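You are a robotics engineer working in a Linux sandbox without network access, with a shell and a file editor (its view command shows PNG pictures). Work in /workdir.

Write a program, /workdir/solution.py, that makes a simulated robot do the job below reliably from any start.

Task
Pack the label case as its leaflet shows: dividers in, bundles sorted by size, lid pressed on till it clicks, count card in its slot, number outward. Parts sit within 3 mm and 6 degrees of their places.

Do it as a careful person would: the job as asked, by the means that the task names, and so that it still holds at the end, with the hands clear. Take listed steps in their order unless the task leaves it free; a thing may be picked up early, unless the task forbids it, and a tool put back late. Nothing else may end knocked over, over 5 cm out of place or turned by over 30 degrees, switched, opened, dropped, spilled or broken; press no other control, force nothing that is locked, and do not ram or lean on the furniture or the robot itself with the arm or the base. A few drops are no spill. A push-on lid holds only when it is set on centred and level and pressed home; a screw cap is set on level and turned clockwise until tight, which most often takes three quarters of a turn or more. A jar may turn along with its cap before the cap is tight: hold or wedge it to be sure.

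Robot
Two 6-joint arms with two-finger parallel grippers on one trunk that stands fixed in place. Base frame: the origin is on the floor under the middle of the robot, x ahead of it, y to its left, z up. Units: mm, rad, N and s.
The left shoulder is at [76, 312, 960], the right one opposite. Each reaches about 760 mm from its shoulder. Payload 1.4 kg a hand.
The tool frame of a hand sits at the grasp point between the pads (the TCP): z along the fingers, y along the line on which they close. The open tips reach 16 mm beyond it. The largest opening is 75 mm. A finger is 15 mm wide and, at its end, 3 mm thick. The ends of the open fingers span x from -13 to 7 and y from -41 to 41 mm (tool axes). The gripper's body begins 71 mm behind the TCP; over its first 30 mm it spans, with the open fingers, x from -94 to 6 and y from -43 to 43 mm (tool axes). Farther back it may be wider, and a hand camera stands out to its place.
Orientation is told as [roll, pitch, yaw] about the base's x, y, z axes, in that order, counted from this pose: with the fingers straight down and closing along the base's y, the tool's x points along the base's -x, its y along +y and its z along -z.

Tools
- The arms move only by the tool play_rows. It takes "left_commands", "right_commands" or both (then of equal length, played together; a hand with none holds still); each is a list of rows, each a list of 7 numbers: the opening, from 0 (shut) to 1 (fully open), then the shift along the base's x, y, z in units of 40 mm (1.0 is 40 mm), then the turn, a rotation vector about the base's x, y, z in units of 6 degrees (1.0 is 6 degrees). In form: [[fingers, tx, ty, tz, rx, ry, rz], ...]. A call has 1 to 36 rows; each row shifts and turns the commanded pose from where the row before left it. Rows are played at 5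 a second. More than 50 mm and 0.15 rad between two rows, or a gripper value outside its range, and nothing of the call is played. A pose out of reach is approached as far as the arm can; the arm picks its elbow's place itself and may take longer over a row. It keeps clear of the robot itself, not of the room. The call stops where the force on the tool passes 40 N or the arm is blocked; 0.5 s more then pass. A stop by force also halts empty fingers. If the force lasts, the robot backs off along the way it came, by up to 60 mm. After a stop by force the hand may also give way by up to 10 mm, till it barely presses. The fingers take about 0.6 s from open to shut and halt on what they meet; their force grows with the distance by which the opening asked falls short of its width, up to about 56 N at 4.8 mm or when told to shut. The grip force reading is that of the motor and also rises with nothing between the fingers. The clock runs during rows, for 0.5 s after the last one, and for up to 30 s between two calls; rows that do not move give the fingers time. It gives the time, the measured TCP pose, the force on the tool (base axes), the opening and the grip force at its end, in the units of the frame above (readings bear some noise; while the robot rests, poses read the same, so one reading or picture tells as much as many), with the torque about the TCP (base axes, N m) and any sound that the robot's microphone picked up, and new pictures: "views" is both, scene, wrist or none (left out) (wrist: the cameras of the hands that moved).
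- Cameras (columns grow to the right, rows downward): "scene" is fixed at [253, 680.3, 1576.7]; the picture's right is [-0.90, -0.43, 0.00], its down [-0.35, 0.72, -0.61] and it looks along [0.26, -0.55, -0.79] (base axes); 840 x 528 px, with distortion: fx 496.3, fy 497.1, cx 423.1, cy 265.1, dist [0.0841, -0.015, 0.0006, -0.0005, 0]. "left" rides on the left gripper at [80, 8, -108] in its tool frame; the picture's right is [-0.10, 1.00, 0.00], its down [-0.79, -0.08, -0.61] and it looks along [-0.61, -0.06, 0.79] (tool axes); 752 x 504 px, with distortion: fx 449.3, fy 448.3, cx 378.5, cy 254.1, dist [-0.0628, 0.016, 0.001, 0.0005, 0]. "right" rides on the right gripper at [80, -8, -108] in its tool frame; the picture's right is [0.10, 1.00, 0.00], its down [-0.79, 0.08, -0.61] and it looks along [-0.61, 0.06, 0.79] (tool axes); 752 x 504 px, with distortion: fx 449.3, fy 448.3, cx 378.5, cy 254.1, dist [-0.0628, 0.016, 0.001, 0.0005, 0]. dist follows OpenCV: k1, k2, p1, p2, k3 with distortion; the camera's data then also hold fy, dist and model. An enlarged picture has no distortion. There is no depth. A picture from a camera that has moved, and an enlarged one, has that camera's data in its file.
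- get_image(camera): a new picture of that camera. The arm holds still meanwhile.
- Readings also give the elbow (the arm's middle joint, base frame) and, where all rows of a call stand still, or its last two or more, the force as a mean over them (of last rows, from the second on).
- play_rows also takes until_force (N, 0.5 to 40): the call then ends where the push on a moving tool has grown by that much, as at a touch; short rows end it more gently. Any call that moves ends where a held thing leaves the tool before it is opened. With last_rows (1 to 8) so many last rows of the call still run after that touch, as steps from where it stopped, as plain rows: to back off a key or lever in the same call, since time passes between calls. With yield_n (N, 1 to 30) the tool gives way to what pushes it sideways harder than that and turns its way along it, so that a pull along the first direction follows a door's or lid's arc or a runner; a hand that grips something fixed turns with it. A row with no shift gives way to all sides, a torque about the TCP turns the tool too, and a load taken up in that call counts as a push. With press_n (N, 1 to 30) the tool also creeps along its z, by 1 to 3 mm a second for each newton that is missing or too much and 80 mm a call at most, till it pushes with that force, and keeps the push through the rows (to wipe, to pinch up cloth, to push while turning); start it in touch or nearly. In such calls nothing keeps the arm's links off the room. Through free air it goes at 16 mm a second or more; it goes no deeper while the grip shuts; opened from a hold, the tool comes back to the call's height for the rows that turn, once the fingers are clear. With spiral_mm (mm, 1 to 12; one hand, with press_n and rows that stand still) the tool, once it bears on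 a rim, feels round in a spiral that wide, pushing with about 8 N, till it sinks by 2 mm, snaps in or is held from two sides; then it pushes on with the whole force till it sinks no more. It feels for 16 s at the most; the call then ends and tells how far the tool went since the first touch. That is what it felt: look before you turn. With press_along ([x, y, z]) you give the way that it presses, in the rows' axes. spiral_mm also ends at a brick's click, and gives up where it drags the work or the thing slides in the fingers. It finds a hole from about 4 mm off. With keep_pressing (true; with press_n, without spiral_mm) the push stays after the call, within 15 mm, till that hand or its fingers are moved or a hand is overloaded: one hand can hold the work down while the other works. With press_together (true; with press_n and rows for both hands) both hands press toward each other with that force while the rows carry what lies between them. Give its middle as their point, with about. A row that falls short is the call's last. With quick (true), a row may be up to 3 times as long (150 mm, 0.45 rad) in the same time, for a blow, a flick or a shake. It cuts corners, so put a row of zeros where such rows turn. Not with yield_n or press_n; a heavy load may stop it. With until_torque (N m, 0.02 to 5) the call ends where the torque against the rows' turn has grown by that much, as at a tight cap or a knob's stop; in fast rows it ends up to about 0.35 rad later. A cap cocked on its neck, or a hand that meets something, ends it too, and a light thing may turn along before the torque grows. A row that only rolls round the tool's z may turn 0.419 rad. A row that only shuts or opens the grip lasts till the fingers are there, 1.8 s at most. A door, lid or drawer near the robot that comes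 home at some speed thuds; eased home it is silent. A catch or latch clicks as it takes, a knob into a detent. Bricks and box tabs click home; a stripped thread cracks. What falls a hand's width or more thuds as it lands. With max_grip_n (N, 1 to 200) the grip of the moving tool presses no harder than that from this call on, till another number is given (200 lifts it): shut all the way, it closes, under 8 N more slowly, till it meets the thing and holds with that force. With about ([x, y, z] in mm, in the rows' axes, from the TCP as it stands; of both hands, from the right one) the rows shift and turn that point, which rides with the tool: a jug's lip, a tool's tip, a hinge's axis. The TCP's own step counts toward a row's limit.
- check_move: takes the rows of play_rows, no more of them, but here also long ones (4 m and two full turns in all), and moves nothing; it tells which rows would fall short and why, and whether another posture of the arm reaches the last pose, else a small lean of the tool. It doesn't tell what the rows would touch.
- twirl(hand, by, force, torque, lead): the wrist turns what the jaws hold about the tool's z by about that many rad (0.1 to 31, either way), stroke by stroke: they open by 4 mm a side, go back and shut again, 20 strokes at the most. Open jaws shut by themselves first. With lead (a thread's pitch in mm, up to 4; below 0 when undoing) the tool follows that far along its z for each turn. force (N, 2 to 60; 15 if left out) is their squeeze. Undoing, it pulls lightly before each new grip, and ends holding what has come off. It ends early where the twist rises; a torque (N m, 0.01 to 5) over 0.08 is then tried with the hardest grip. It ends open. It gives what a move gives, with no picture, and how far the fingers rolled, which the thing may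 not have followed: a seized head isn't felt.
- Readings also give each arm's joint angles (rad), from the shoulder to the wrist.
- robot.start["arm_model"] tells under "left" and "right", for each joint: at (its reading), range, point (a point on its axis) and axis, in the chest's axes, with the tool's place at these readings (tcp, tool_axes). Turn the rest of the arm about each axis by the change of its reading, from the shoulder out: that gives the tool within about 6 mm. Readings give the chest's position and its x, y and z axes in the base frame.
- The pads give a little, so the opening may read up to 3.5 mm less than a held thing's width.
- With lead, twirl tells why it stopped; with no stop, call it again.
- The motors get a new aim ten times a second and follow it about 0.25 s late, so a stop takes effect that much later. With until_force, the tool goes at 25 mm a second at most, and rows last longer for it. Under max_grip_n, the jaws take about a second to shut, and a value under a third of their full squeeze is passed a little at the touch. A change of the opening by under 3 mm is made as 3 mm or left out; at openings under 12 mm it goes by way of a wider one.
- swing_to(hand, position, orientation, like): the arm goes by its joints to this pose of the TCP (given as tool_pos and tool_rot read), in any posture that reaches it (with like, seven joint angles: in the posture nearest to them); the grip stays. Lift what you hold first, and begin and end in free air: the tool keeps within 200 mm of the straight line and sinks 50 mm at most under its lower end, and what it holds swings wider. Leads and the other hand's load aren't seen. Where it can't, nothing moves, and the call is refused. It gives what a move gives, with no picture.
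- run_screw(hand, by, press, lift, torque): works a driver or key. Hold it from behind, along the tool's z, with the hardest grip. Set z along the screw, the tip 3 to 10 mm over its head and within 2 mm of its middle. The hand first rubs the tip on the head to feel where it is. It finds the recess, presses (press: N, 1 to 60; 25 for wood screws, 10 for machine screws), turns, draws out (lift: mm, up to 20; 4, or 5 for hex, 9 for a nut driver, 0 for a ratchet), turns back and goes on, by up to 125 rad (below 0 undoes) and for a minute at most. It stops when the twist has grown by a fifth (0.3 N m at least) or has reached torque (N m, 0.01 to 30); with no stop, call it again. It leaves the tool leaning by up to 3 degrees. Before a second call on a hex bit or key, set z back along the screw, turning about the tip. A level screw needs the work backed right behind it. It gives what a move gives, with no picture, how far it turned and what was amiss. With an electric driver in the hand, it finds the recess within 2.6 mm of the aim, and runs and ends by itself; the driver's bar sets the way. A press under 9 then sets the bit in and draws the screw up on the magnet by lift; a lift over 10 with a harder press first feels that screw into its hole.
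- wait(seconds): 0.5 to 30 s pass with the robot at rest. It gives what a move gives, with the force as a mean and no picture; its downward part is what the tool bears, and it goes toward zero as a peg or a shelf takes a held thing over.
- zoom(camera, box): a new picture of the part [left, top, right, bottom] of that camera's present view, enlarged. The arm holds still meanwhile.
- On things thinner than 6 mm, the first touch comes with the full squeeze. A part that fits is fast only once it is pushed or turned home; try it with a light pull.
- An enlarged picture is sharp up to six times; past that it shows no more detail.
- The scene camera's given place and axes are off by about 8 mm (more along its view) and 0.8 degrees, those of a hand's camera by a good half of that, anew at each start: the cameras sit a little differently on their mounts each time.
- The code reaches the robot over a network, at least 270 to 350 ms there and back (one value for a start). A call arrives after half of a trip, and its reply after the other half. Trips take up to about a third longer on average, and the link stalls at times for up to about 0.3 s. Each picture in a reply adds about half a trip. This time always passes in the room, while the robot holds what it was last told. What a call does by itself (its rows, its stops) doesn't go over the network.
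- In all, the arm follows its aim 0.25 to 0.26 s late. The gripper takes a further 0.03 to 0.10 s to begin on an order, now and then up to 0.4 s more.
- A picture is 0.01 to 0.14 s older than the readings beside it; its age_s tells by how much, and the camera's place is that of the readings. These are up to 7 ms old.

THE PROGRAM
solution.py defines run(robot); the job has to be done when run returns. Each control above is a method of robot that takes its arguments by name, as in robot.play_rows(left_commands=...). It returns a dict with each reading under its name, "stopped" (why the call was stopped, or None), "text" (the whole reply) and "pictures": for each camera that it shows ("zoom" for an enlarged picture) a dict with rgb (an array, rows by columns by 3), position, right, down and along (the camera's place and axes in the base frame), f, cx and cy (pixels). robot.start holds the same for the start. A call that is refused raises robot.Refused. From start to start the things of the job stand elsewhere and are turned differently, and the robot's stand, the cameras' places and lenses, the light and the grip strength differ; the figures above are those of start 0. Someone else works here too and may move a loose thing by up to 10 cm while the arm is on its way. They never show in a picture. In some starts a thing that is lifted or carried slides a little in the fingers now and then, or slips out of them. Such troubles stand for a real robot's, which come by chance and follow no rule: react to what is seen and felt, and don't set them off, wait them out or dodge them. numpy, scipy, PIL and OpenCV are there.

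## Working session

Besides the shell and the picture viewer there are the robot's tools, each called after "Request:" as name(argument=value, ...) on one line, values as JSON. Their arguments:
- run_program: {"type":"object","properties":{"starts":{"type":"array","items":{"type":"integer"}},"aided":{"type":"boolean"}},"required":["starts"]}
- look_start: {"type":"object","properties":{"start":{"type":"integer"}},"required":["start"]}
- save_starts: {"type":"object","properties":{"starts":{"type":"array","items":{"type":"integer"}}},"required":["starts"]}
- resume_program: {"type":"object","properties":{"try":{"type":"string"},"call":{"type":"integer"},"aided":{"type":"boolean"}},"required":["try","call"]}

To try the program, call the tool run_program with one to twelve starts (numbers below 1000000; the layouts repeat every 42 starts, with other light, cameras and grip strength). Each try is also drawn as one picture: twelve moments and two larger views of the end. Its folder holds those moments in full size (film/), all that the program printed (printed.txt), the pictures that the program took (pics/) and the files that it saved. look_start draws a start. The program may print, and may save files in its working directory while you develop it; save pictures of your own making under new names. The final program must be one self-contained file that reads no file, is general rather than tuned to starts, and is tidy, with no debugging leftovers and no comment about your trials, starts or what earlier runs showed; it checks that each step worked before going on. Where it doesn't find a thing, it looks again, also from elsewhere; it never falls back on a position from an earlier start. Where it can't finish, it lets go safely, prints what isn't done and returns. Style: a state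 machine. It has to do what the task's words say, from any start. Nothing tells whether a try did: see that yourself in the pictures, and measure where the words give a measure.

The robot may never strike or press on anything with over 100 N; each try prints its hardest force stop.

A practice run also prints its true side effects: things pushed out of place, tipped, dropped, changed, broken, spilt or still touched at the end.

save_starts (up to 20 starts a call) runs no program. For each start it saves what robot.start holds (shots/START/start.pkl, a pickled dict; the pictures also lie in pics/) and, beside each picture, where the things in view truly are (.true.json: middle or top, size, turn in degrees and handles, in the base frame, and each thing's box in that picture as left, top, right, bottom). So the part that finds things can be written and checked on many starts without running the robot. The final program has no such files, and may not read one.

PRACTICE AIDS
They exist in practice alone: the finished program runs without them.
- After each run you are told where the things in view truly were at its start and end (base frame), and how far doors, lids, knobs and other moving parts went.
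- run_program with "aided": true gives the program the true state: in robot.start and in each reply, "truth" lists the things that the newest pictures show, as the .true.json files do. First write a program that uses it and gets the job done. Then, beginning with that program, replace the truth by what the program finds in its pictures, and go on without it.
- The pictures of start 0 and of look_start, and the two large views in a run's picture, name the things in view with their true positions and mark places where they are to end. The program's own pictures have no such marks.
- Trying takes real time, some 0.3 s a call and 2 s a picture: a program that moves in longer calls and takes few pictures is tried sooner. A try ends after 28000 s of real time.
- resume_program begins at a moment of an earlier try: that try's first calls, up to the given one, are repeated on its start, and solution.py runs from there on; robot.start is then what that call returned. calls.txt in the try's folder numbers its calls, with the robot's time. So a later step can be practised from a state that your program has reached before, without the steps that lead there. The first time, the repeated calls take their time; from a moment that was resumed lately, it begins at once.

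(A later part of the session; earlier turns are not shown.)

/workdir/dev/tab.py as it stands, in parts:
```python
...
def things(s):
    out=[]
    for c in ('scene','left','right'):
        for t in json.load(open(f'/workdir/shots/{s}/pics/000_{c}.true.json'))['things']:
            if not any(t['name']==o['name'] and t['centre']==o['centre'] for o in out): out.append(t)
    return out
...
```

```bash
cd /workdir; ls; ls dev dev/src runs; cat dev/build.sh; cat dev/src/10_geometry.py dev/src/20_parts.py
```

```text
dev
pics
runs
shots
solution.py
start0
dev:
P1.pkl
V.pkl
V2.pkl
__pycache__
a1.py
a2.py
build.sh
cal0.py
cal1.py
cal2.py
dbg.py
ex.py
f0.py
f1.py
found.pkl
kin.py
leaf.py
mont.py
packer.py
src
t1.py
tab.py
vis0.py

dev/src:
10_geometry.py
20_parts.py
30_vision.py

runs:
002_start1
005_start2
005_start41
006_start12
006_start2
007_start1
008_start1
008_start3
009_start14
009_start3
009_start4
009_start5
#!/bin/sh
cat /workdir/dev/src/*.py > /workdir/dev/packer.py
"""Packs the label case: dividers, bundles by size, lid, count card.

Everything is worked out in the case frame: origin on the work board under the middle of the
trough, x away from the size stickers, y along the trough towards the XL end, z up; mm and rad.
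Each hand camera is located by fitting the edges of the known station to its picture, which also
calibrates the arm as the job goes on. The state machine is the class Packer at the end.
"""
import itertools
from collections import namedtuple

import cv2
import numpy as np
from scipy.spatial.transform import Rotation

# ----------------------------------------------------------------------------------- geometry

X, Y, Z = np.eye(3)
CORNERS = np.array(list(itertools.product((-1, 1), repeat=3)))
BOX_EDGES = CORNERS[[(a, b) for a in range(8) for b in range(a) if a ^ b in (1, 2, 4)]]


def pose(place=(0, 0, 0), axes=np.eye(3)):
    place, axes = np.asarray(place, float), np.asarray(axes, float)
    T = np.zeros(np.broadcast_shapes(place.shape[:-1], axes.shape[:-2]) + (4, 4))
    T[..., :3, :3], T[..., :3, 3], T[..., 3, 3] = axes, place, 1
    return T


def turn(axis, angle=1.0):
    vector = np.asarray(angle, float)[..., None] * axis
    axes = Rotation.from_rotvec(vector.reshape(-1, 3)).as_matrix()
    return pose(axes=axes.reshape(vector.shape + (3,)))


def inverse(T):
    return np.linalg.inv(T)


def apply(T, points):
    points = np.asarray(points, float)
    shift = T[..., :3, 3] if points.ndim == 1 else T[..., None, :3, 3]
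    return points @ np.swapaxes(T[..., :3, :3], -1, -2) + shift


def nudged(T, step):
    """T shifted by step[:3] and turned about its own origin by the rotation vector step[3:]."""
    return pose(T[:3, 3] + step[:3], (turn(step[3:]) @ T)[:3, :3])


def difference(A, B):
    """The step that nudges B onto A."""
    return np.r_[A[:3, 3] - B[:3, 3], Rotation.from_matrix(A[:3, :3] @ B[:3, :3].T).as_rotvec()]


def length(vectors):
    return np.linalg.norm(vectors, axis=-1)


def spread(shift, angle, frame=np.eye(4)):
    """Covariance of a pose with these standard deviations along and about the frame's axes."""
    axes = np.kron(np.eye(2), frame[:3, :3])
    return axes @ np.diag(np.r_[np.ones(3) * shift, np.ones(3) * angle] ** 2) @ axes.T


# -------------------------------------------------------------------------------------- parts

COLOURS = dict(bench=(160, 158, 150), mat=(62, 112, 84), case=(180, 180, 178), wood=(160, 112, 66),
               cloth=(38, 38, 40), white=(205, 203, 195), card=(200, 165, 30), glass=(175, 180, 182),
               xl=(75, 150, 80), xxl=(80, 130, 190), xxxl=(215, 130, 45), red=(190, 60, 55),
               purple=(145, 110, 190))
SIZES = ("xl", "xxl", "xxxl")
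BUNDLES = SIZES + ("red", "purple")

BOARD_HEIGHT = 740.0
BOARD_X, BOARD_Y, BENCH = (-257.6, 72.4), (-320.0, 320.0), -10.0
FLOOR, LEDGE, RIM, CARD_RIM, HOLDER_RIM = 3.1, 7.1, 16.6, 14.6, 11.1
STICKER_X, STICKER_Y = -45.9, dict(xl=111.1, xxl=28.2, xxxl=-55.2)
DIVIDER_Y = (76.8, -20.25)
BUNDLE_Y = dict(xl=(97.0, 125.4), xxl=(56.7, 28.3, -0.1), xxxl=(-40.4, -68.8, -97.2, -125.6))
CARD_SLOT = (-50.8, -116.5)
HOLDERS = ((-87.6, 245.0), (-32.6, 245.0), (22.4, 245.0))

Box = namedtuple("Box", "material pose half")


def box(material, x, y, z):
    spans = np.sort([x, y, z])
    return Box(material, pose(spans.mean(1)), np.ptp(spans, axis=1) / 2)


def walls(material, middle, outer, inner, z):
    (x, y), found = middle, []
    for s in (-1, 1):
        found.append(box(material, (x + s * inner[0], x + s * outer[0]), (y - outer[1], y + outer[1]), z))
        found.append(box(material, (x - outer[0], x + outer[0]), (y + s * inner[1], y + s * outer[1]), z))
    return found


def bevel(middle, axis, half_length, size):
    """A square bar standing on one edge: the lead-in of a rib or a wall."""
    return Box("case", pose(middle) @ turn(axis, np.pi / 4), np.where(axis, half_length, size / 2 ** 0.5))


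def pocket(middle, outer, inner, top, lead):
    found = walls("case", middle, outer, inner, (FLOOR, top - lead))
    found += walls("case", middle, outer, np.add(inner, lead), (top - lead, top))
    for s in (-1, 1):
        found.append(bevel((middle[0] + s * (inner[0] + lead), middle[1], top - lead), Y, inner[1] + lead, lead))
        found.append(bevel((middle[0], middle[1] + s * (inner[1] + lead), top - lead), X, inner[0] + lead, lead))
    return found


def station_boxes():
    found = [box("mat", BOARD_X, BOARD_Y, (-0.5, 0)), box("wood", BOARD_X, BOARD_Y, (BENCH, -0.1)),
             box("case", (-59.9, 31.5), (-148.5, 148.5), (0, FLOOR))]
    found += walls("case", (0, 0), (31.7, 148.5), (26, 143), (1, LEDGE))
    found += pocket((0, 0), (26.9, 143.8), (23.3, 140.5), RIM, 1.5)
    found += pocket(CARD_SLOT, (6.1, 27.1), (1.4, 22.5), CARD_RIM, 1.4)
    for y, side, end in itertools.product(DIVIDER_Y, (-3.4, 3.4), (-1, 1)):
        found.append(box("case", (end * 19.8, end * 24), (y + side - 1.6, y + side + 1.6), (FLOOR, RIM - 1.5)))
        found.append(bevel((end * 21.9, y + side, RIM - 1.5), X, 2.1, 1.6))
    for size, y in STICKER_Y.items():
        found.append(box(size, (STICKER_X - 10.1, STICKER_X + 10.1), (y - 24.1, y + 24.1), (FLOOR, FLOOR + 0.4)))
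    for middle in HOLDERS:
        found += walls("wood", middle, (8, 29.1), (2.2, 25.6), (0, HOLDER_RIM))
    return found


SHAPES = {size: [box("cloth", (-22, 22), (-14, 14), (-11.8, 11.8)), box(size, (-22.4, 22.4), (-9, 9), (-12.1, 12.1))]
          for size in BUNDLES}
SHAPES.update(divider=[box("white", (-23, 23), (-1.5, 1.5), (-13, 13))],
              card=[box("card", (-22, 22), (-1, 1), (-20, 20))],
              lid=[box("glass", (-30.2, 30.2), (-147, 147), (-15, 15)), box("white", (-7, 7), (-28, 28), (15, 34))],
              station=station_boxes())


class Thing:
    """A rigid thing made of boxes. A bundle's print is on its +z face, the card's on its +y face."""

    def __init__(self, kind, where):
        self.kind, self.pose = kind, where
        boxes = SHAPES[kind]
        self.frames = np.array([b.pose for b in boxes])
        self.halves = np.array([b.half for b in boxes])
        self.colours = np.array([COLOURS[b.material] for b in boxes], float)
        self.clear = np.array([b.material == "glass" for b in boxes])
        self.half = self.halves.max(0)
        top_only = BOX_EDGES[(BOX_EDGES[:, :, 2] > 0).all(1)]
        self.edges = np.concatenate([apply(b.pose, (BOX_EDGES if b.half[2] > 0.5 else top_only) * b.half)
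                                     for b in boxes])

    @property
    def middle(self):
        return self.pose[:3, 3]

    def reach(self, where, direction=Z):
        """How far the thing extends from its middle in a direction, when posed so."""
        return np.abs(direction @ where[..., :3, :3]) @ self.half


class Solids:
    """The boxes of several things, for casting rays at."""

    def __init__(self, things):
        self.frames = np.concatenate([t.pose @ t.frames for t in things])
        self.halves = np.concatenate([t.halves for t in things])
        self.colours = np.concatenate([t.colours for t in things])
        self.clear = np.concatenate([t.clear for t in things])

    def cast(self, eye, rays):
        """For each unit ray: distance to the first opaque box, its colour, its normal, and the colour seen."""
        axes, rows = self.frames[:, :3, :3], np.arange(len(rays))
        start = np.einsum("mji,mj->im", axes, eye - self.frames[:, :3, 3]).astype(np.float32)[:, None]
        slope = (rays @ axes.transpose(2, 1, 0) + 1e-9).astype(np.float32)
        middle, half = -start / slope, self.halves.T.astype(np.float32)[:, None] / np.abs(slope)
        entry = middle - half
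        distance = entry.max(0)
        distance[(distance > (middle + half).min(0)) | (distance < 0)] = np.inf

        def first(allowed):
            masked = np.where(allowed, distance, np.inf)
            index = masked.argmin(1)
            face, hit = entry[:, rows, index].argmax(0), np.isfinite(masked[rows, index])[:, None]
            normal = np.where(hit, -np.sign(slope[face, rows, index])[:, None] * axes[index, :, face], Z)
            colour = np.where(hit, self.colours[index], COLOURS["bench"])
            return masked[rows, index], colour, normal, colour * (0.65 + 0.35 * normal[:, 2:])

        depth, colour, normal, seen = first(~self.clear)
        if self.clear.any():
            glass_depth, glass, glass_normal, _ = first(self.clear)
            share = (0.2 * (glass_depth < depth))[:, None]
            tint = glass * (0.45 + 0.55 * glass_normal[:, 2:])
            colour, seen = colour + share * (tint - colour), seen + share * (tint - seen)
        return depth, colour, normal, seen
```

```bash
cd /workdir; cat dev/src/30_vision.py; cat dev/kin.py dev/ex.py dev/dbg.py dev/t1.py dev/tab.py; cat solution.py
```

```text
# ------------------------------------------------------------------------------------- vision

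# One finger's outline as the hand camera sees it (tool axes, y from the pad outwards): up the
# outer edge, over the tip and down the far edge of the pad.
FINGER = np.array([[6.04, 22.87, -49.0], [5.98, 13.22, -25.75], [5.88, 7.56, -11.94], [5.71, 6.13, -3.3],
                   [5.91, 2.59, 15.5], [5.0, 0.15, 15.57], [-5.22, 0.04, 15.21], [-17.84, 0.05, 1.17],
                   [-32.99, 1.1, -15.45], [-44.75, 1.91, -28.38]])

Probes = namedtuple("Probes", "points pixels normals contrast faint")
Fit = namedtuple("Fit", "pose information share count")


def contrast(before, after):
    """A change of colour, with the brightness counting less than the hue."""
    change = np.log((after + 15) / (before + 15))
    return change - 0.6 * change.mean(-1, keepdims=True)


def chroma(rgb):
    logs = np.log(np.asarray(rgb, np.float32) + 10)
    return logs - logs.mean(-1, keepdims=True)


class View:
    """A picture, with the pose that its camera is believed to have."""

    def __init__(self, picture):
        self.image = cv2.GaussianBlur(np.asarray(picture["rgb"], np.float32), (0, 0), 0.7)
        self.size = np.array(self.image.shape[1::-1])
        self.lens = np.array([[picture["f"], 0, picture["cx"]],
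                              [0, picture.get("fy", picture["f"]), picture["cy"]], [0, 0, 1.0]])
        self.distortion = np.array(picture.get("dist", np.zeros(5)), float)
        axes = Rotation.from_matrix(np.c_[picture["right"], picture["down"], picture["along"]]).as_matrix()
        self.pose = pose(picture["position"], axes)
        self.free = np.ones(self.image.shape[:2], np.uint8)

    @property
    def eye(self):
        return self.pose[:3, 3]

    def project(self, points):
        local = (points - self.eye) @ self.pose[:3, :3]
        depth = np.maximum(local[..., 2], 0.1)
        x, y, (k1, k2, p1, p2) = local[..., 0] / depth, local[..., 1] / depth, self.distortion[:4]
        r = np.minimum(x * x + y * y, 2.5)
        gain = 1 + k1 * r + k2 * r * r + 2 * p1 * np.clip(y, -2, 2) + 2 * p2 * np.clip(x, -2, 2)
        return np.stack([x * gain + p2 * r, y * gain + p1 * r], -1) * np.diag(self.lens)[:2] + self.lens[:2, 2]

    def rays(self, pixels):
        flat = cv2.undistortPoints(np.asarray(pixels, float).reshape(-1, 1, 2), self.lens, self.distortion)[:, 0]
        rays = np.c_[flat, np.ones(len(flat))] @ self.pose[:3, :3].T
        return rays / length(rays)[:, None]

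    def on_level(self, pixel, z):
        ray = self.rays(pixel)[0]
        return self.eye + ray * (z - self.eye[2]) / min(ray[2], -0.01)

    def shows(self, pixels):
        inside = ((pixels > 4) & (pixels < self.size - 5)).all(-1)
        index = np.clip(pixels, 0, self.size - 1).astype(int)
        return inside & (self.free[index[..., 1], index[..., 0]] > 0)

    def colours(self, pixels):
        grid = pixels.astype(np.float32).reshape(len(pixels), -1, 2)
        found = cv2.remap(self.image, grid, None, cv2.INTER_LINEAR, borderMode=cv2.BORDER_REPLICATE)
        return found.reshape(pixels.shape[:-1] + (3,))

    def hide_hand(self, tool, opening):
        """Marks the part of the picture that the hand's own fingers and body cover."""
        root = [[-80, 2, -60], [6, 2, -66], [6, 29, -66], [6, 28, -56]]
        outlines = [(np.r_[FINGER, root] + Y * opening / 2) * (1, side, 1) for side in (-1, 1)]
        outlines.append(np.array([[7, -45, -62], [7, 45, -62], [7, 45, -90], [7, -45, -90]]))
        covered = np.zeros_like(self.free)
        for outline in outlines:
            cv2.fillPoly(covered, [self.project(apply(tool, outline)).round().astype(np.int32)], 1)
        self.free = 1 - cv2.dilate(covered, np.ones((9, 9)))

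    def balance(self):
        """Gains that give the green board its usual colour."""
        rgb = self.image[::4, ::4].reshape(-1, 3)
        mat = rgb[length(chroma(rgb) - chroma(COLOURS["mat"])) < 0.17]
        return COLOURS["mat"] / np.median(mat, 0) if len(mat) > 200 else np.ones(3)

    def materials(self):
        """A mask for each material, from the colour of each pixel."""
        rgb = self.image * self.balance().astype(np.float32)
        names = BUNDLES + ("card", "mat", "wood", "case")
        hues, known = chroma(rgb), chroma([COLOURS[name] for name in names])
        nearest = (hues @ known.T - (known ** 2).sum(1) / 2).argmax(-1)
        masks = {name: nearest == index for index, name in enumerate(names)}
        brightness = rgb.max(-1)
        masks["cloth"] = (masks["case"] & (brightness < 75)) | (brightness < 28)
        masks["white"] = masks["case"] & (brightness > 85) & (length(hues - known[-1]) < 0.11)
        return {name: mask & (self.free > 0) for name, mask in masks.items()}


def edge_probes(view, thing, others):
    """Points on the thing's edges that should show, with the change of colour expected across each."""
    ends = apply(thing.pose, thing.edges)
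    spans = ends[:, 1] - ends[:, 0]
    pixels_per_mm = view.lens[0, 0] / np.maximum(length(ends.mean(1) - view.eye), 90)
    spacing = 7 if thing.kind in ("station", "lid") else 3
    counts = np.clip(length(spans) * pixels_per_mm / spacing, 1, 100).astype(int)
    edge = np.repeat(np.arange(len(ends)), counts)
    along = (np.arange(len(edge)) - (np.cumsum(counts) - counts)[edge] + 0.5) / counts[edge]
    points = ends[edge, 0] + along[:, None] * spans[edge]
    pixels = view.project(points)
    tangents = (view.project(points + 0.001 * spans[edge]) - pixels) * 1000
    keep = view.shows(pixels) & (length(tangents) * np.minimum(along, 1 - along) > 2)
    solids = Solids([thing] + others)
    sight = points[keep] - view.eye
    keep[keep] = solids.cast(view.eye, sight / length(sight)[:, None])[0] > length(sight) - 0.15
    if keep.sum() < 8:
        return None
    points, pixels, tangents = points[keep], pixels[keep], tangents[keep]
    normals = tangents[:, ::-1] * (-1, 1) / length(tangents)[:, None]
    _, colour_a, normal_a, seen_a = solids.cast(view.eye, view.rays(pixels - 1.5 * normals))
    _, colour_b, normal_b, seen_b = solids.cast(view.eye, view.rays(pixels + 1.5 * normals))
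    faint = length(colour_a - colour_b) < 1
    keep = ~faint | ((normal_a * normal_b).sum(1) < 0.9)
    if keep.sum() < 8:
        return None
    return Probes(points[keep], pixels[keep], normals[keep], contrast(seen_a, seen_b)[keep], faint[keep])


def finger_probes(view, tool, opening):
    points, normals = [], []
    for side, k in itertools.product((-1, 1), range(len(FINGER) - 1)):
        a, b = apply(tool, (FINGER[k:k + 2] + Y * opening / 2) * (1, side, 1))
        tangent = view.project(b) - view.project(a)
        count = max(6, int(length(tangent) / 5))
        along = np.linspace(0.05, 0.95, count) if length(b - a) > 5 else np.linspace(0.4, 0.6, count)
        points.append(a + along[:, None] * (b - a))
        normals.append(np.tile(side * tangent[::-1] * (-1, 1) / length(tangent), (count, 1)))
    points = np.concatenate(points)
    return Probes(points, view.project(points), np.concatenate(normals), np.full(points.shape, 0.25),
                  np.zeros(len(points), bool))


def edge_matches(view, probes, radius):
    """For each probe, the offsets along its normal of the likeliest edges, and their scores."""
    steps = np.arange(-radius - 3, radius + 4)
    lines = probes.pixels[:, None] + steps[:, None] * probes.normals[:, None]
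    across = probes.normals[:, None, ::-1] * (1, -1)
    profile = sum(view.colours(lines + k * across) for k in (-1.5, 0, 1.5)) / 3
    slope = length(profile[:, 2:] - profile[:, :-2])
    before, here, after = slope[:, 1:-3], slope[:, 2:-2], slope[:, 3:-1]
    found, wanted = contrast(profile[:, 1:-5], profile[:, 5:-1]), probes.contrast[:, None]
    found_size, wanted_size = length(found) + 1e-6, length(wanted) + 1e-6
    likeness = (found * wanted).sum(2) / found_size / wanted_size
    greyness = np.abs(found.sum(2)) / 3 ** 0.5 / found_size
    crease = np.where((likeness > 0) & (wanted_size > 0.03), 0.6, 0.25) * greyness ** 4 * np.minimum(found_size / 0.12, 1)
    border = np.maximum(likeness, 0) ** 3 * np.minimum(found_size / (0.6 * wanted_size), 1) ** 2
    scores = np.where(probes.faint[:, None], crease, border) * ((here > before) & (here >= after) & (here > 4))
    offsets = steps[3:-3] + np.clip(0.5 * (before - after) / np.minimum(before - 2 * here + after, -1e-6), -1, 1)
    best = np.argsort(-scores, 1)[:, :5]
    return np.take_along_axis(offsets, best, 1), np.take_along_axis(scores, best, 1)


def fit_pose(view, probe, expected, covariance, radius, start=None, camera=False):
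    """Fits a pose so that the edges given by probe(pose) fall on edges of the picture.

    The pose is a thing's, or with camera=True the view's own. It is drawn towards the expected
    one as the covariance allows; edges are first sought within radius pixels.
    """
    current, stiffness = expected if start is None else start, np.linalg.inv(covariance)
    radii = [int(r) for r in (radius, radius / 2, radius / 5) if r >= 5] + [4, 3]
    for radius in radii:
        probes = probe(current)
        if probes is None:
            return Fit(expected, np.zeros((6, 6)), 0.0, 0)
        moved = view.project(probes.points + 0.05 * np.eye(3)[:, None]) - probes.pixels
        slopes = (moved * probes.normals).sum(2).T / 0.05
        slopes = np.c_[slopes, np.cross(probes.points - current[:3, 3], slopes)] * (-1 if camera else 1)
        offsets, scores = edge_matches(view, probes, radius)
        pull, step = stiffness @ difference(current, expected), np.zeros(6)
        for blur in np.geomspace(0.6 * radius, max(0.6, radius / 10), 14):
            votes = scores * np.exp(-0.5 * ((offsets - (slopes @ step)[:, None]) / blur) ** 2)
            total = votes.sum(1)
            weights = total / (total + 0.08) * np.sqrt(scores.max(1))
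            weighted = slopes.T * weights / (2 * blur) ** 2
            targets = (votes * offsets).sum(1) / (total + 1e-12)
            step = np.linalg.solve(weighted @ slopes + stiffness, weighted @ targets - pull)
        current = nudged(current, step)
    matched = weights[~probes.faint] > 0.4
    return Fit(current, weighted @ slopes, matched.sum() / max(len(matched), 1), len(matched))


def fit_camera(view, station, others, covariance, radius):
    def probe(where):
        view.pose = where
        return edge_probes(view, station, others)

    fit = fit_pose(view, probe, view.pose, covariance, radius, camera=True)
    view.pose = fit.pose
    return fit


def fit_thing(view, kind, expected, others, covariance, radius, start=None):
    return fit_pose(view, lambda where: edge_probes(view, Thing(kind, where), others),
                    expected, covariance, radius, start)


def blobs(mask, least):
    """The middles and areas of the patches of a mask, largest first."""
    mask = cv2.morphologyEx(mask.astype(np.uint8), cv2.MORPH_CLOSE, np.ones((3, 3)))
    _, _, stats, middles = cv2.connectedComponentsWithStats(cv2.morphologyEx(mask, cv2.MORPH_OPEN, np.ones((3, 3))))
    return sorted(((m, s[4]) for m, s in zip(middles[1:], stats[1:]) if s[4] >= least), key=lambda b: -b[1])


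def find_case(view, station):
    """Seeks the size stickers in a view posed in the base frame.

    Returns the case's rough pose in that frame and the camera's fit in the case frame, or None.
    """
    masks, camera, guesses = view.materials(), view.pose, []
    spots = {size: [view.on_level(m, BOARD_HEIGHT + FLOOR) for m, _ in blobs(masks[size], 20)[:10]] for size in SIZES}
    grid = np.array([(x, y, 0) for x in range(-330, 150, 20) for y in range(-390, 400, 20)])
    on_board = (np.abs(grid[:, 0] - np.mean(BOARD_X)) < np.ptp(BOARD_X) / 2) & (np.abs(grid[:, 1]) < BOARD_Y[1])
    on_board &= (np.abs(grid[:, 0] + 14) > 46) | (np.abs(grid[:, 1]) > 149)
    for first, second in itertools.combinations(SIZES, 2):
        for a, b in itertools.product(spots[first], spots[second]):
            if abs(length(a - b) / (STICKER_Y[first] - STICKER_Y[second]) - 1) < 0.25:
                middle = (STICKER_X, (STICKER_Y[first] + STICKER_Y[second]) / 2, FLOOR)
                case = pose((a + b) / 2) @ turn(Z, np.arctan2(b[0] - a[0], a[1] - b[1])) @ inverse(pose(middle))
                pixels = view.project(apply(case, grid))
                shown = view.shows(pixels)
                green = masks["mat"][tuple(pixels[shown].astype(int).T[::-1])]
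                guesses.append(((green == on_board[shown]).sum() / (shown.sum() + 10), case))
    for _, case in sorted(guesses, key=lambda g: -g[0])[:3]:
        view.pose = inverse(case) @ camera
        fit = fit_camera(view, station, [], spread(30, 0.08), 40)
        if fit.share > 0.6 and fit.count > 120:
            return case, fit
    view.pose = camera
    return None


def resting_turns(kind):
    """The ways in which a thing of this kind may be found lying, flat or propped on an edge."""
    half_turn, full_turn = (turn(Z, np.radians(np.arange(0, end, 10))) for end in (180, 360))
    if kind == "lid":
        return half_turn
    if kind in BUNDLES:
        return np.concatenate([half_turn, half_turn @ turn(X, np.pi / 2), half_turn @ turn(Y, np.pi / 2),
                               full_turn @ turn(X, 0.4), full_turn @ turn(Y, 0.35)])
    return np.concatenate([half_turn @ turn(X, np.pi / 2), half_turn, full_turn @ turn(X, 0.9)])


def match_patch(view, masks, kind, pixel, height):
    """Poses of a thing that would best explain the coloured patch at a pixel, best first."""
    middle = view.on_level(pixel, height)
    shrink = min(1.0, length(middle - view.eye) / view.lens[0, 0])
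    boxes = [b for b in SHAPES[kind] if b.material != "glass"]
    origin = boxes[0].pose[:3, 3]
    crop = np.array([[shrink, 0, 64 - shrink * pixel[0]], [0, shrink, 64 - shrink * pixel[1]]])
    evidence = [cv2.warpAffine((2 * masks[b.material].astype(np.float32) - 1) * view.free, crop, (128, 128))
                for b in boxes]
    found = []
    for turned in resting_turns(kind):
        where = pose(middle) @ turned
        eye, drawing = apply(inverse(where), view.eye), np.zeros((80, 80), np.uint8)
        for index, b in enumerate(boxes):
            corners = ((view.project(apply(where, CORNERS * b.half)) - pixel) * shrink + 40).round().astype(np.int32)
            for axis in (0, 2) if index else (0, 1, 2):
                if abs(eye[axis]) > b.half[axis]:
                    cv2.fillConvexPoly(drawing, cv2.convexHull(corners[CORNERS[:, axis] * eye[axis] > 0]), index + 1)
        score = sum(cv2.matchTemplate(e, (drawing == index + 1).astype(np.float32), cv2.TM_CCORR) * (index + 1)
                    for index, e in enumerate(evidence))
        _, best, _, at = cv2.minMaxLoc(score)
        found.append((best, pose(view.on_level(pixel + (np.array(at) - 24) / shrink, height)) @ turned @ pose(-origin)))
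    return [where for _, where in sorted(found, key=lambda f: -f[0])]


def shows_print(view, thing, axis, others):
    """Whether the thing's face on this axis that is turned to the camera is printed; None if it can't be told."""
    eye = apply(inverse(thing.pose), view.eye)
    side = np.sign(eye[axis]) * thing.half[axis]
    reach = (6, 16)[axis == 1]
    grid = [np.insert([a, b], axis, side) for a in np.linspace(-18, 18, 37) for b in np.linspace(-reach, reach, 13)]
    points = apply(thing.pose, grid)
    sight, pixels = points - view.eye, view.project(points)
    shown = view.shows(pixels) & (Solids(others).cast(view.eye, sight / length(sight)[:, None])[0] > length(sight))
    if abs(eye[axis]) - abs(side) < 0.3 * length(eye) or shown.mean() < 0.6:
        return None
    brightness = view.colours(pixels[shown]).max(1)
    return bool((brightness < 0.7 * np.percentile(brightness, 75)).mean() > 0.04)


import numpy as np, cv2
from scipy.spatial.transform import Rotation
def rot(v): return cv2.Rodrigues(np.asarray(v,float))[0]
def rotvec(R): return Rotation.from_matrix(R).as_rotvec()
def pose(R=None,p=(0,0,0)):
    T=np.eye(4); T[:3,3]=p
    if R is not None: T[:3,:3]=R
    return T
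def inv(T): return pose(T[:3,:3].T,-T[:3,:3].T@T[:3,3])
def apply(T,P): return np.asarray(P,float)@T[:3,:3].T+T[:3,3]
def rx(a): c,s=np.cos(a),np.sin(a); return np.array([[1,0,0],[0,c,-s],[0,s,c]])
def ry(a): c,s=np.cos(a),np.sin(a); return np.array([[c,0,s],[0,1,0],[-s,0,c]])
def rz(a): c,s=np.cos(a),np.sin(a); return np.array([[c,-s,0],[s,c,0],[0,0,1]])
DOWN=np.diag([-1.,1,-1])
BASE={'left':np.array([60.,300,960]),'right':np.array([60.,-300,960])}
SIGN={'left':np.array([-1,1,1,1,-1,-1.]),'right':np.ones(6)}
KINK=np.arctan2(60,245); L2,L3,L4=264,252.24,74; TOOL=np.array([44,0,166.3])
def tool_of(o,h):
    r=o[h+'_tool_rot']; return pose(rz(r[2])@ry(r[1])@rx(r[0])@DOWN,o[h+'_tool_pos'])
def q_of(o,h):
    q=np.delete(o[h+'_joint angles'],2); q[4]-=np.pi/2; return q*SIGN[h]
def chain(h,q):
    R=rz(q[0]); P=[BASE[h]]; A=[R[:,2]]
    P.append(P[-1]+R@[20,0,0]); A.append(R[:,1]); R=R@ry(q[1])
    P.append(P[-1]+R@[0,0,L2]); A.append(R[:,1]); R=R@ry(q[2])
    P.append(P[-1]+R@[-60,0,245]); A.append(R[:,1]); R=R@ry(q[3])
    P.append(P[-1]+R@[0,0,L4]); A.append(R[:,0]); R=R@rx(q[4])
    P.append(P[-1]); A.append(R[:,2]); R=R@rz(q[5])
    return pose(R,P[-1]+R@TOOL),np.array(P),np.array(A)
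def fk(h,q): return chain(h,q)[0]
def ik(h,T):
    R=T[:3,:3]; W=T[:3,3]-R@TOOL-BASE[h]; a=np.arctan2(W[1],W[0]); M=rz(-a)@R
    p=np.arctan2(M[0,2],M[2,2])%(2*np.pi); r=np.hypot(W[0],W[1])-20-L4*np.sin(p); z=W[2]-L4*np.cos(p)
    d=np.hypot(r,z); e=np.arccos(np.clip((d*d-L2**2-L3**2)/(2*L2*L3),-1,1))
    s=np.arctan2(r,z)-np.arctan2(L3*np.sin(e),L2+L3*np.cos(e))
    return np.array([a,s,e+KINK,p-s-e-KINK,-np.arcsin(M[1,2]),np.arctan2(M[1,0],M[1,1])]),L2+L3-d
def cam_of(p): return pose(np.c_[p['right'],p['down'],p['along']],p['position'])
if __name__=='__main__':
    import pickle
    np.set_printoptions(precision=4,suppress=True,linewidth=200)
    for s in (0,3):
        d=pickle.load(open(f'/workdir/shots/{s}/start.pkl','rb'))
        for h in BASE:
            print(q_of(d,h),ik(h,tool_of(d,h))[0]-q_of(d,h)); print((inv(tool_of(d,h))@cam_of(d['pictures'][h]))[:3].ravel())
import sys,pickle,time; sys.path.insert(0,'/workdir/dev')
from kin import *
np.set_printoptions(precision=2,suppress=True,linewidth=200)
class X:
    def __init__(s,robot):
        s.r=robot; s.o=robot.start; s.cmd={h:tool_of(s.o,h) for h in BASE}; s.g={h:1. for h in BASE}; s.log=[]
    def rows(s,h,Ts,step=25,ang=.1):
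        rows=[]; C=s.cmd[h]
        for T in Ts:
            d=T[:3,3]-C[:3,3]; v=rotvec(T[:3,:3]@C[:3,:3].T)
            n=max(1,int(np.ceil(max(np.linalg.norm(d)/step,np.linalg.norm(v)/ang))))
            rows+=[[float(x) for x in (s.g[h],*(d/n/40),*(v/n/np.radians(6)))]]*n; C=T
        return rows
    def go(s,h,Ts,tag='',step=25,ang=.1,hold=0,**kw):
        if not isinstance(Ts,list): Ts=[Ts]
        rows=s.rows(h,Ts+[Ts[-1]]*hold,step,ang); s.cmd[h]=Ts[-1]
        while len(rows)>36: s.r.play_rows(**{h+'_commands':rows[:36]}); rows=rows[36:]
        s.o=o=s.r.play_rows(**{h+'_commands':rows},**kw)
        T=tool_of(o,h); C=s.cmd[h]
        print(tag,h,o['clock'],'err',T[:3,3]-C[:3,3],'dq',(ik(h,T)[0]-ik(h,C)[0])*1000,'F',o[h+'_force'],o['stopped'] or '')
        s.log.append(dict(tag=tag,h=h,cmd=C.copy(),o=o)); return o
    def save(s): pickle.dump(s.log,open('log.pkl','wb'))
import sys,os,pickle,json,glob,time
os.environ.setdefault('OMP_NUM_THREADS','1'); os.environ.setdefault('OPENBLAS_NUM_THREADS','1')
sys.path.insert(0,'/workdir/dev')
import packer
from packer import *
from mont import mont
from tab import things as truth
np.set_printoptions(precision=2,suppress=True,linewidth=200)
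def draw(v,things,scale=1):
    im=cv2.resize(v.image[...,::-1].clip(0,255).astype(np.uint8),None,fx=scale,fy=scale,interpolation=cv2.INTER_CUBIC)
    for t in things:
        S=edge_probes(v,t,[o for o in things if o is not t])
        if S:
            for u in S.pixels: cv2.circle(im,tuple((((u+.5)*scale-.5)*16).astype(int).tolist()),9,(0,0,255) if t.kind=='station' else (0,255,255),-1,cv2.LINE_AA,4)
    return im
def case_of(s):
    c=[t for t in truth(s%42) if t['name']=='count card'][0]['centre']; return pose([c[0]+87.6,c[1]-245,740])
from dbg import *
st=Thing('station',pose()); out=[]; C={k:[] for k in SIZES+('case','wood')}
for s in range(44):
    d=pickle.load(open(f'shots/{s}/start.pkl','rb')); line=f'{s:2d}'
    for h in ('scene','left','right'):
        v=View(d['pictures'][h])
        if h!='scene':
            r=d[h+'_tool_rot']; tool=pose(d[h+'_tool_pos'],Rotation.from_euler('xyz',r).as_matrix()@np.diag([-1,1,-1]))
            f=fit_pose(v,lambda T:finger_probes(v,T,75),tool,spread(7,.004),70); v.hide_hand(f.pose,75); line+=f' f{f.share:.2f}'
        r=find_case(v,st)
        if r:
            e=difference(r[0],case_of(s)); line+=f' {h[0]}:{length(e[:3]):.0f},{np.degrees(e[5]):.0f},{r[1].share:.2f}'; out.append((s,h,v)); g=v.balance()
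            for k,P in [(k,[STICKER_X,STICKER_Y[k]+21,3.5]) for k in SIZES]+[('case',[STICKER_X,70,3]),('wood',[-38,245,11])]:
                u=v.project(np.array([P]))
                if h!='scene' and v.shows(u)[0]: C[k].append(v.colours(u)[0]*g)
        else: line+=f' {h[0]}:-'
    print(line,end=' | ' if s%2==0 else '\n')
for k,c in C.items(): print(k,np.median(c,0),np.percentile(length(chroma(c)-chroma(np.median(c,0))),[50,90,100]))
pickle.dump([(s,h,v.pose,v.free) for s,h,v in out],open('dev/found.pkl','wb'))
import json,pickle
def things(s):
    out=[]
    for c in ('scene','left','right'):
        for t in json.load(open(f'/workdir/shots/{s}/pics/000_{c}.true.json'))['things']:
            if not any(t['name']==o['name'] and t['centre']==o['centre'] for o in out): out.append(t)
    return out
if __name__=='__main__':
  for s in range(44):
    T=things(s); d=pickle.load(open(f'/workdir/shots/{s}/start.pkl','rb'))
    f=lambda n:[(*map(int,t['centre']),int(t['yaw'])) for t in T if t['name']==n]
    from collections import Counter
    print(s,'board',f('green work board'),'case',f('label case'),'lid',f('case lid'),'card',f('count card'),'div',[x[:2] for x in f('divider')],''.join(f'{k}:{v} ' for k,v in sorted(Counter(t['name'].split()[0] for t in T if 'bundle' in t['name']).items())),'cam',d['pictures']['scene']['position'].round().astype(int))
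import sys; sys.path.insert(0,'/workdir/dev')
from ex import *
import contextlib
def run(robot):
  with open('out.txt','w') as f, contextlib.redirect_stdout(f):
    x=X(robot); t0=time.time(); print('t0',t0); h='left'
    st=robot.start
    b=[t for t in st['truth'] if t['name']=='count card'][0]['centre']
    b=np.array([b[0]-5,b[1]-245,740.]); rng=np.random.default_rng(1)
    for lean in range(10,60):
        T=pose(ry(-np.radians(lean))@DOWN,b+[70,77,65])
        if ik(h,T)[1]>12: break
    up=lambda z,y=0,xx=0: pose(p=[xx,y,z])@T
    x.go('right',pose(DOWN,[280,-430,950]),step=45)
    x.go(h,up(30),'go')
    def tiny(n): return [up(.02*((i+1)%2)) for i in range(n)]
    for rep in range(4):
        for name in ('fast','fast_tiny','slow','slow_tiny','until'):
            x.go(h,up(12,*rng.normal(0,4,2)),'off'); x.go(h,up(12),'top',views='wrist' if name=='slow' else 'none')
            if name=='fast': x.go(h,T,name,step=6)
            if name=='fast_tiny': x.go(h,[T]+tiny(8),name,step=6)
            if name=='slow': x.go(h,T,name,step=1.5,views='wrist')
            if name=='slow_tiny': x.go(h,[up(z) for z in (8,5,3,2,1.3,.8,.5,.3,.15,0)],name,step=6)
            if name=='until': x.go(h,T,name,step=3,until_force=20)
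    print(time.time()-t0)
    x.save()
```

View /workdir/start0/pics/000_scene.png

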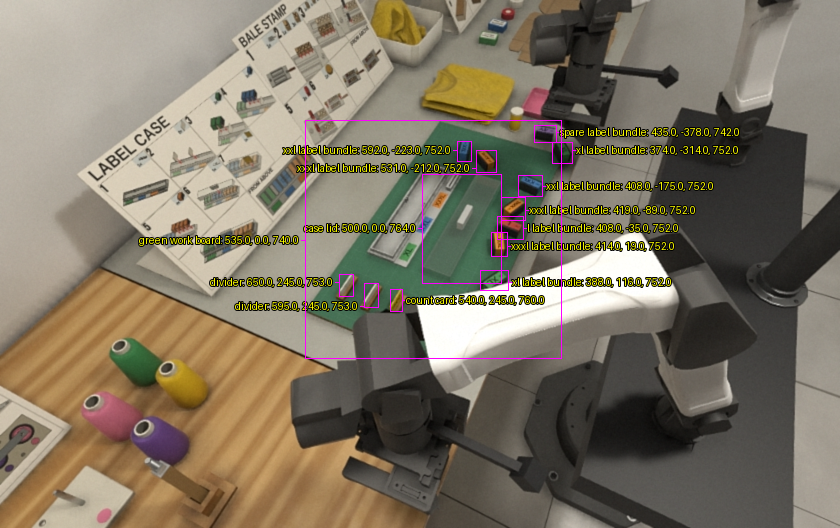

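```bash
cd /workdir; cat dev/cal2.py | head -120; cat dev/mont.py; python -c "
import sys; sys.path.insert(0,'dev')
from tab import things
for t in things(7): print(t)
"
```

```text
from cal1 import *
from scipy.optimize import least_squares
p,Z=pickle.load(open('dev/P1.pkl','rb')); th=[(station(p),np.eye(4))]; v=Z[-2]
S=samples(v,th,0,4); m=(abs(S['P'][:,2]-p['wz'])<.01)&(S['P'][:,1]<-140); print(m.sum(),S['U'][m][:5])
V=[v for v in pickle.load(open('dev/V.pkl','rb')) if v.meta['q']>.6]
for v in V: q,_=fit_cam(v,th,[0],(6,3,3))
pickle.dump(V,open('dev/V2.pkl','wb'))
def torque(h,q):
    T,P,A=chain(h,q); pts=[(P[1]+P[2])/2,(P[2]+P[3])/2,P[4],apply(T,[-44,0,-100])]; ms=[1.4,1.0,.8,.7]; first=[1,2,3,5]
    return np.array([sum(m*np.cross(c-P[j],[0,0,-9.81e-3])@A[j] for c,m,f in zip(pts,ms,first) if f>=j) for j in range(6)])
for s,h in((1,'left'),(1,'right'),(3,'left'),(3,'right')):
    W=[v for v in V if v.meta['s']==s and v.meta['h']==h and v.meta['tag'][0]=='p']
    M=np.mean([inv(v.meta['W']@v.meta['tool'])@v.T0 for v in W],0); u,_,w=np.linalg.svd(M[:3,:3]); M[:3,:3]=u@w
    if s==1: print(M[:3].round(4).tolist())
    Q=[ik(h,inv(v.meta['W'])@v.T0@inv(M))[0] for v in W]; TQ=[torque(h,q) for q in Q]
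    def res(x,raw=False):
        r=[]
        for v,q,t in zip(W,Q,TQ):
            T=v.meta['W']@twist(x[18:24],BASE[h])@fk(h,q+x[:6]+x[6:12]*t); d=inv(T)@v.T@inv(twist(x[12:18],M[:3,3])@M)
            r.append(np.r_[T[:3,:3]@d[:3,3],np.degrees(T[:3,:3]@rotvec(d[:3,:3]))])
        r=np.array(r)
        return r if raw else np.r_[(r/[.7,.7,.7,.15,.15,.15]).ravel(),x[:6]/.04,x[6:12]/.01,x[12:15]/3,x[15:18]/.008,x[18:21]/1,x[21:]/.005]
    x=least_squares(res,np.zeros(24),x_scale='jac').x
    print(s,h,'off',np.degrees(x[:6]),'flex',x[6:12]*1e3,'\n mount',x[12:15],np.degrees(x[15:18]),'base',x[18:21],np.degrees(x[21:])); r=res(x,True); print(' rms',r.std(0))
    if (s,h)==(1,'right'): print(r)
import sys,cv2,numpy as np
def mont(files,cols,out,scale=1.0):
    ims=[cv2.imread(f) if isinstance(f,str) else f for f in files]
    ims=[cv2.resize(i,None,fx=scale,fy=scale,interpolation=cv2.INTER_AREA) if scale!=1 else i for i in ims]
    h=max(i.shape[0] for i in ims); w=max(i.shape[1] for i in ims)
    rows=(len(ims)+cols-1)//cols
    M=np.zeros((rows*h,cols*w,3),np.uint8)
    for k,i in enumerate(ims): M[k//cols*h:k//cols*h+i.shape[0],k%cols*w:k%cols*w+i.shape[1]]=i
    cv2.imwrite(out,M)
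if __name__=='__main__':
    mont(sys.argv[4:],int(sys.argv[2]),sys.argv[1],float(sys.argv[3]))
{'name': 'divider', 'centre': [550.0, 195.0, 753.0], 'size': [3.0, 46.0, 26.0], 'yaw': 0.0, 'tilt': 0, 'foot_top_z': [740.0, 766.0], 'box': [333, 389, 345, 423]}
{'name': 'divider', 'centre': [495.0, 195.0, 753.0], 'size': [3.0, 46.0, 26.0], 'yaw': 0.0, 'tilt': 0, 'foot_top_z': [740.0, 766.0], 'box': [369, 396, 380, 431]}
{'name': 'xxl label bundle', 'centre': [349.0, 203.0, 752.0], 'size': [28.0, 45.0, 24.0], 'yaw': -112.0, 'tilt': 0, 'foot_top_z': [740.0, 764.0], 'box': [455, 420, 481, 438]}
{'name': 'xxxl label bundle', 'centre': [273.0, 114.0, 752.0], 'size': [28.0, 45.0, 24.0], 'yaw': 161.0, 'tilt': 0, 'foot_top_z': [740.0, 764.0], 'box': [517, 375, 549, 413]}
{'name': 'xl label bundle', 'centre': [244.0, 19.0, 744.0], 'size': [28.0, 45.0, 24.0], 'yaw': 27.0, 'tilt': 90, 'foot_top_z': [730.0, 758.0], 'box': [548, 330, 567, 365]}
{'name': 'xxxl label bundle', 'centre': [327.0, -6.0, 752.0], 'size': [28.0, 45.0, 24.0], 'yaw': -67.0, 'tilt': 0, 'foot_top_z': [740.0, 764.0], 'box': [492, 309, 525, 336]}
{'name': 'xxxl label bundle', 'centre': [256.0, -130.0, 748.0], 'size': [28.0, 45.0, 24.0], 'yaw': 94.0, 'tilt': 18, 'foot_top_z': [730.0, 767.0], 'box': [543, 259, 574, 287]}
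{'name': 'xxl label bundle', 'centre': [313.0, -253.0, 752.0], 'size': [28.0, 45.0, 24.0], 'yaw': -111.0, 'tilt': 0, 'foot_top_z': [740.0, 764.0], 'box': [519, 203, 549, 230]}
{'name': 'xl label bundle', 'centre': [293.0, -319.0, 752.0], 'size': [28.0, 45.0, 24.0], 'yaw': 99.0, 'tilt': 0, 'foot_top_z': [740.0, 764.0], 'box': [535, 184, 561, 203]}
{'name': 'xxxl label bundle', 'centre': [405.0, -285.0, 752.0], 'size': [28.0, 45.0, 24.0], 'yaw': -85.0, 'tilt': 0, 'foot_top_z': [740.0, 764.0], 'box': [475, 187, 500, 207]}
{'name': 'xxl label bundle', 'centre': [503.0, -278.0, 752.0], 'size': [28.0, 45.0, 24.0], 'yaw': 80.0, 'tilt': 0, 'foot_top_z': [740.0, 764.0], 'box': [422, 181, 450, 205]}
{'name': 'count card', 'centre': [440.0, 195.0, 760.0], 'size': [44.0, 2.0, 40.0], 'yaw': -90.0, 'tilt': 0, 'foot_top_z': [740.0, 780.0], 'box': [407, 399, 416, 438]}
{'name': 'case lid', 'centre': [400.0, -50.0, 764.0], 'size': [294.0, 61.0, 49.0], 'yaw': -90.0, 'tilt': 0, 'foot_top_z': [740.0, 789.0], 'box': [432, 224, 500, 376]}
{'name': 'l label bundle', 'centre': [308.0, -85.0, 752.0], 'size': [28.0, 45.0, 24.0], 'yaw': -94.0, 'tilt': 0, 'foot_top_z': [740.0, 764.0], 'box': [510, 274, 541, 300]}
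{'name': 'green work board', 'centre': [435.0, -50.0, 740.0], 'size': [640.0, 330.0, 21.0], 'yaw': -90.0, 'tilt': 0, 'foot_top_z': [730.0, 751.0], 'box': [290, 159, 563, 499]}
{'name': 'label case', 'centre': [513.0, -50.0, 748.0], 'size': [297.0, 91.0, 17.0], 'yaw': -90.0, 'tilt': 0, 'foot_top_z': [740.0, 757.0], 'box': [352, 218, 446, 365]}
```

```bash
cd /workdir; ls runs/009_start4/pics | head -40; ls pics; rm -f pics/m1.png; python dev/mont.py pics/m1.png 2 0.85 $(ls runs/009_start4/pics/*left.png | sed -n '2p;4p') $(ls runs/009_start4/pics/*right.png | sed -n '2p;3p')
```

```text
000_left.json
000_left.png
000_right.json
000_right.png
000_scene.json
000_scene.png
012_left.json
012_left.png
013_left.json
013_left.png
031_left.json
031_left.png
032_left.json
032_left.png
050_left.json
050_left.png
051_left.json
051_left.png
068_left.json
068_left.png
069_left.json
069_left.png
lay.png
m.png
m0.png
m1.png
```

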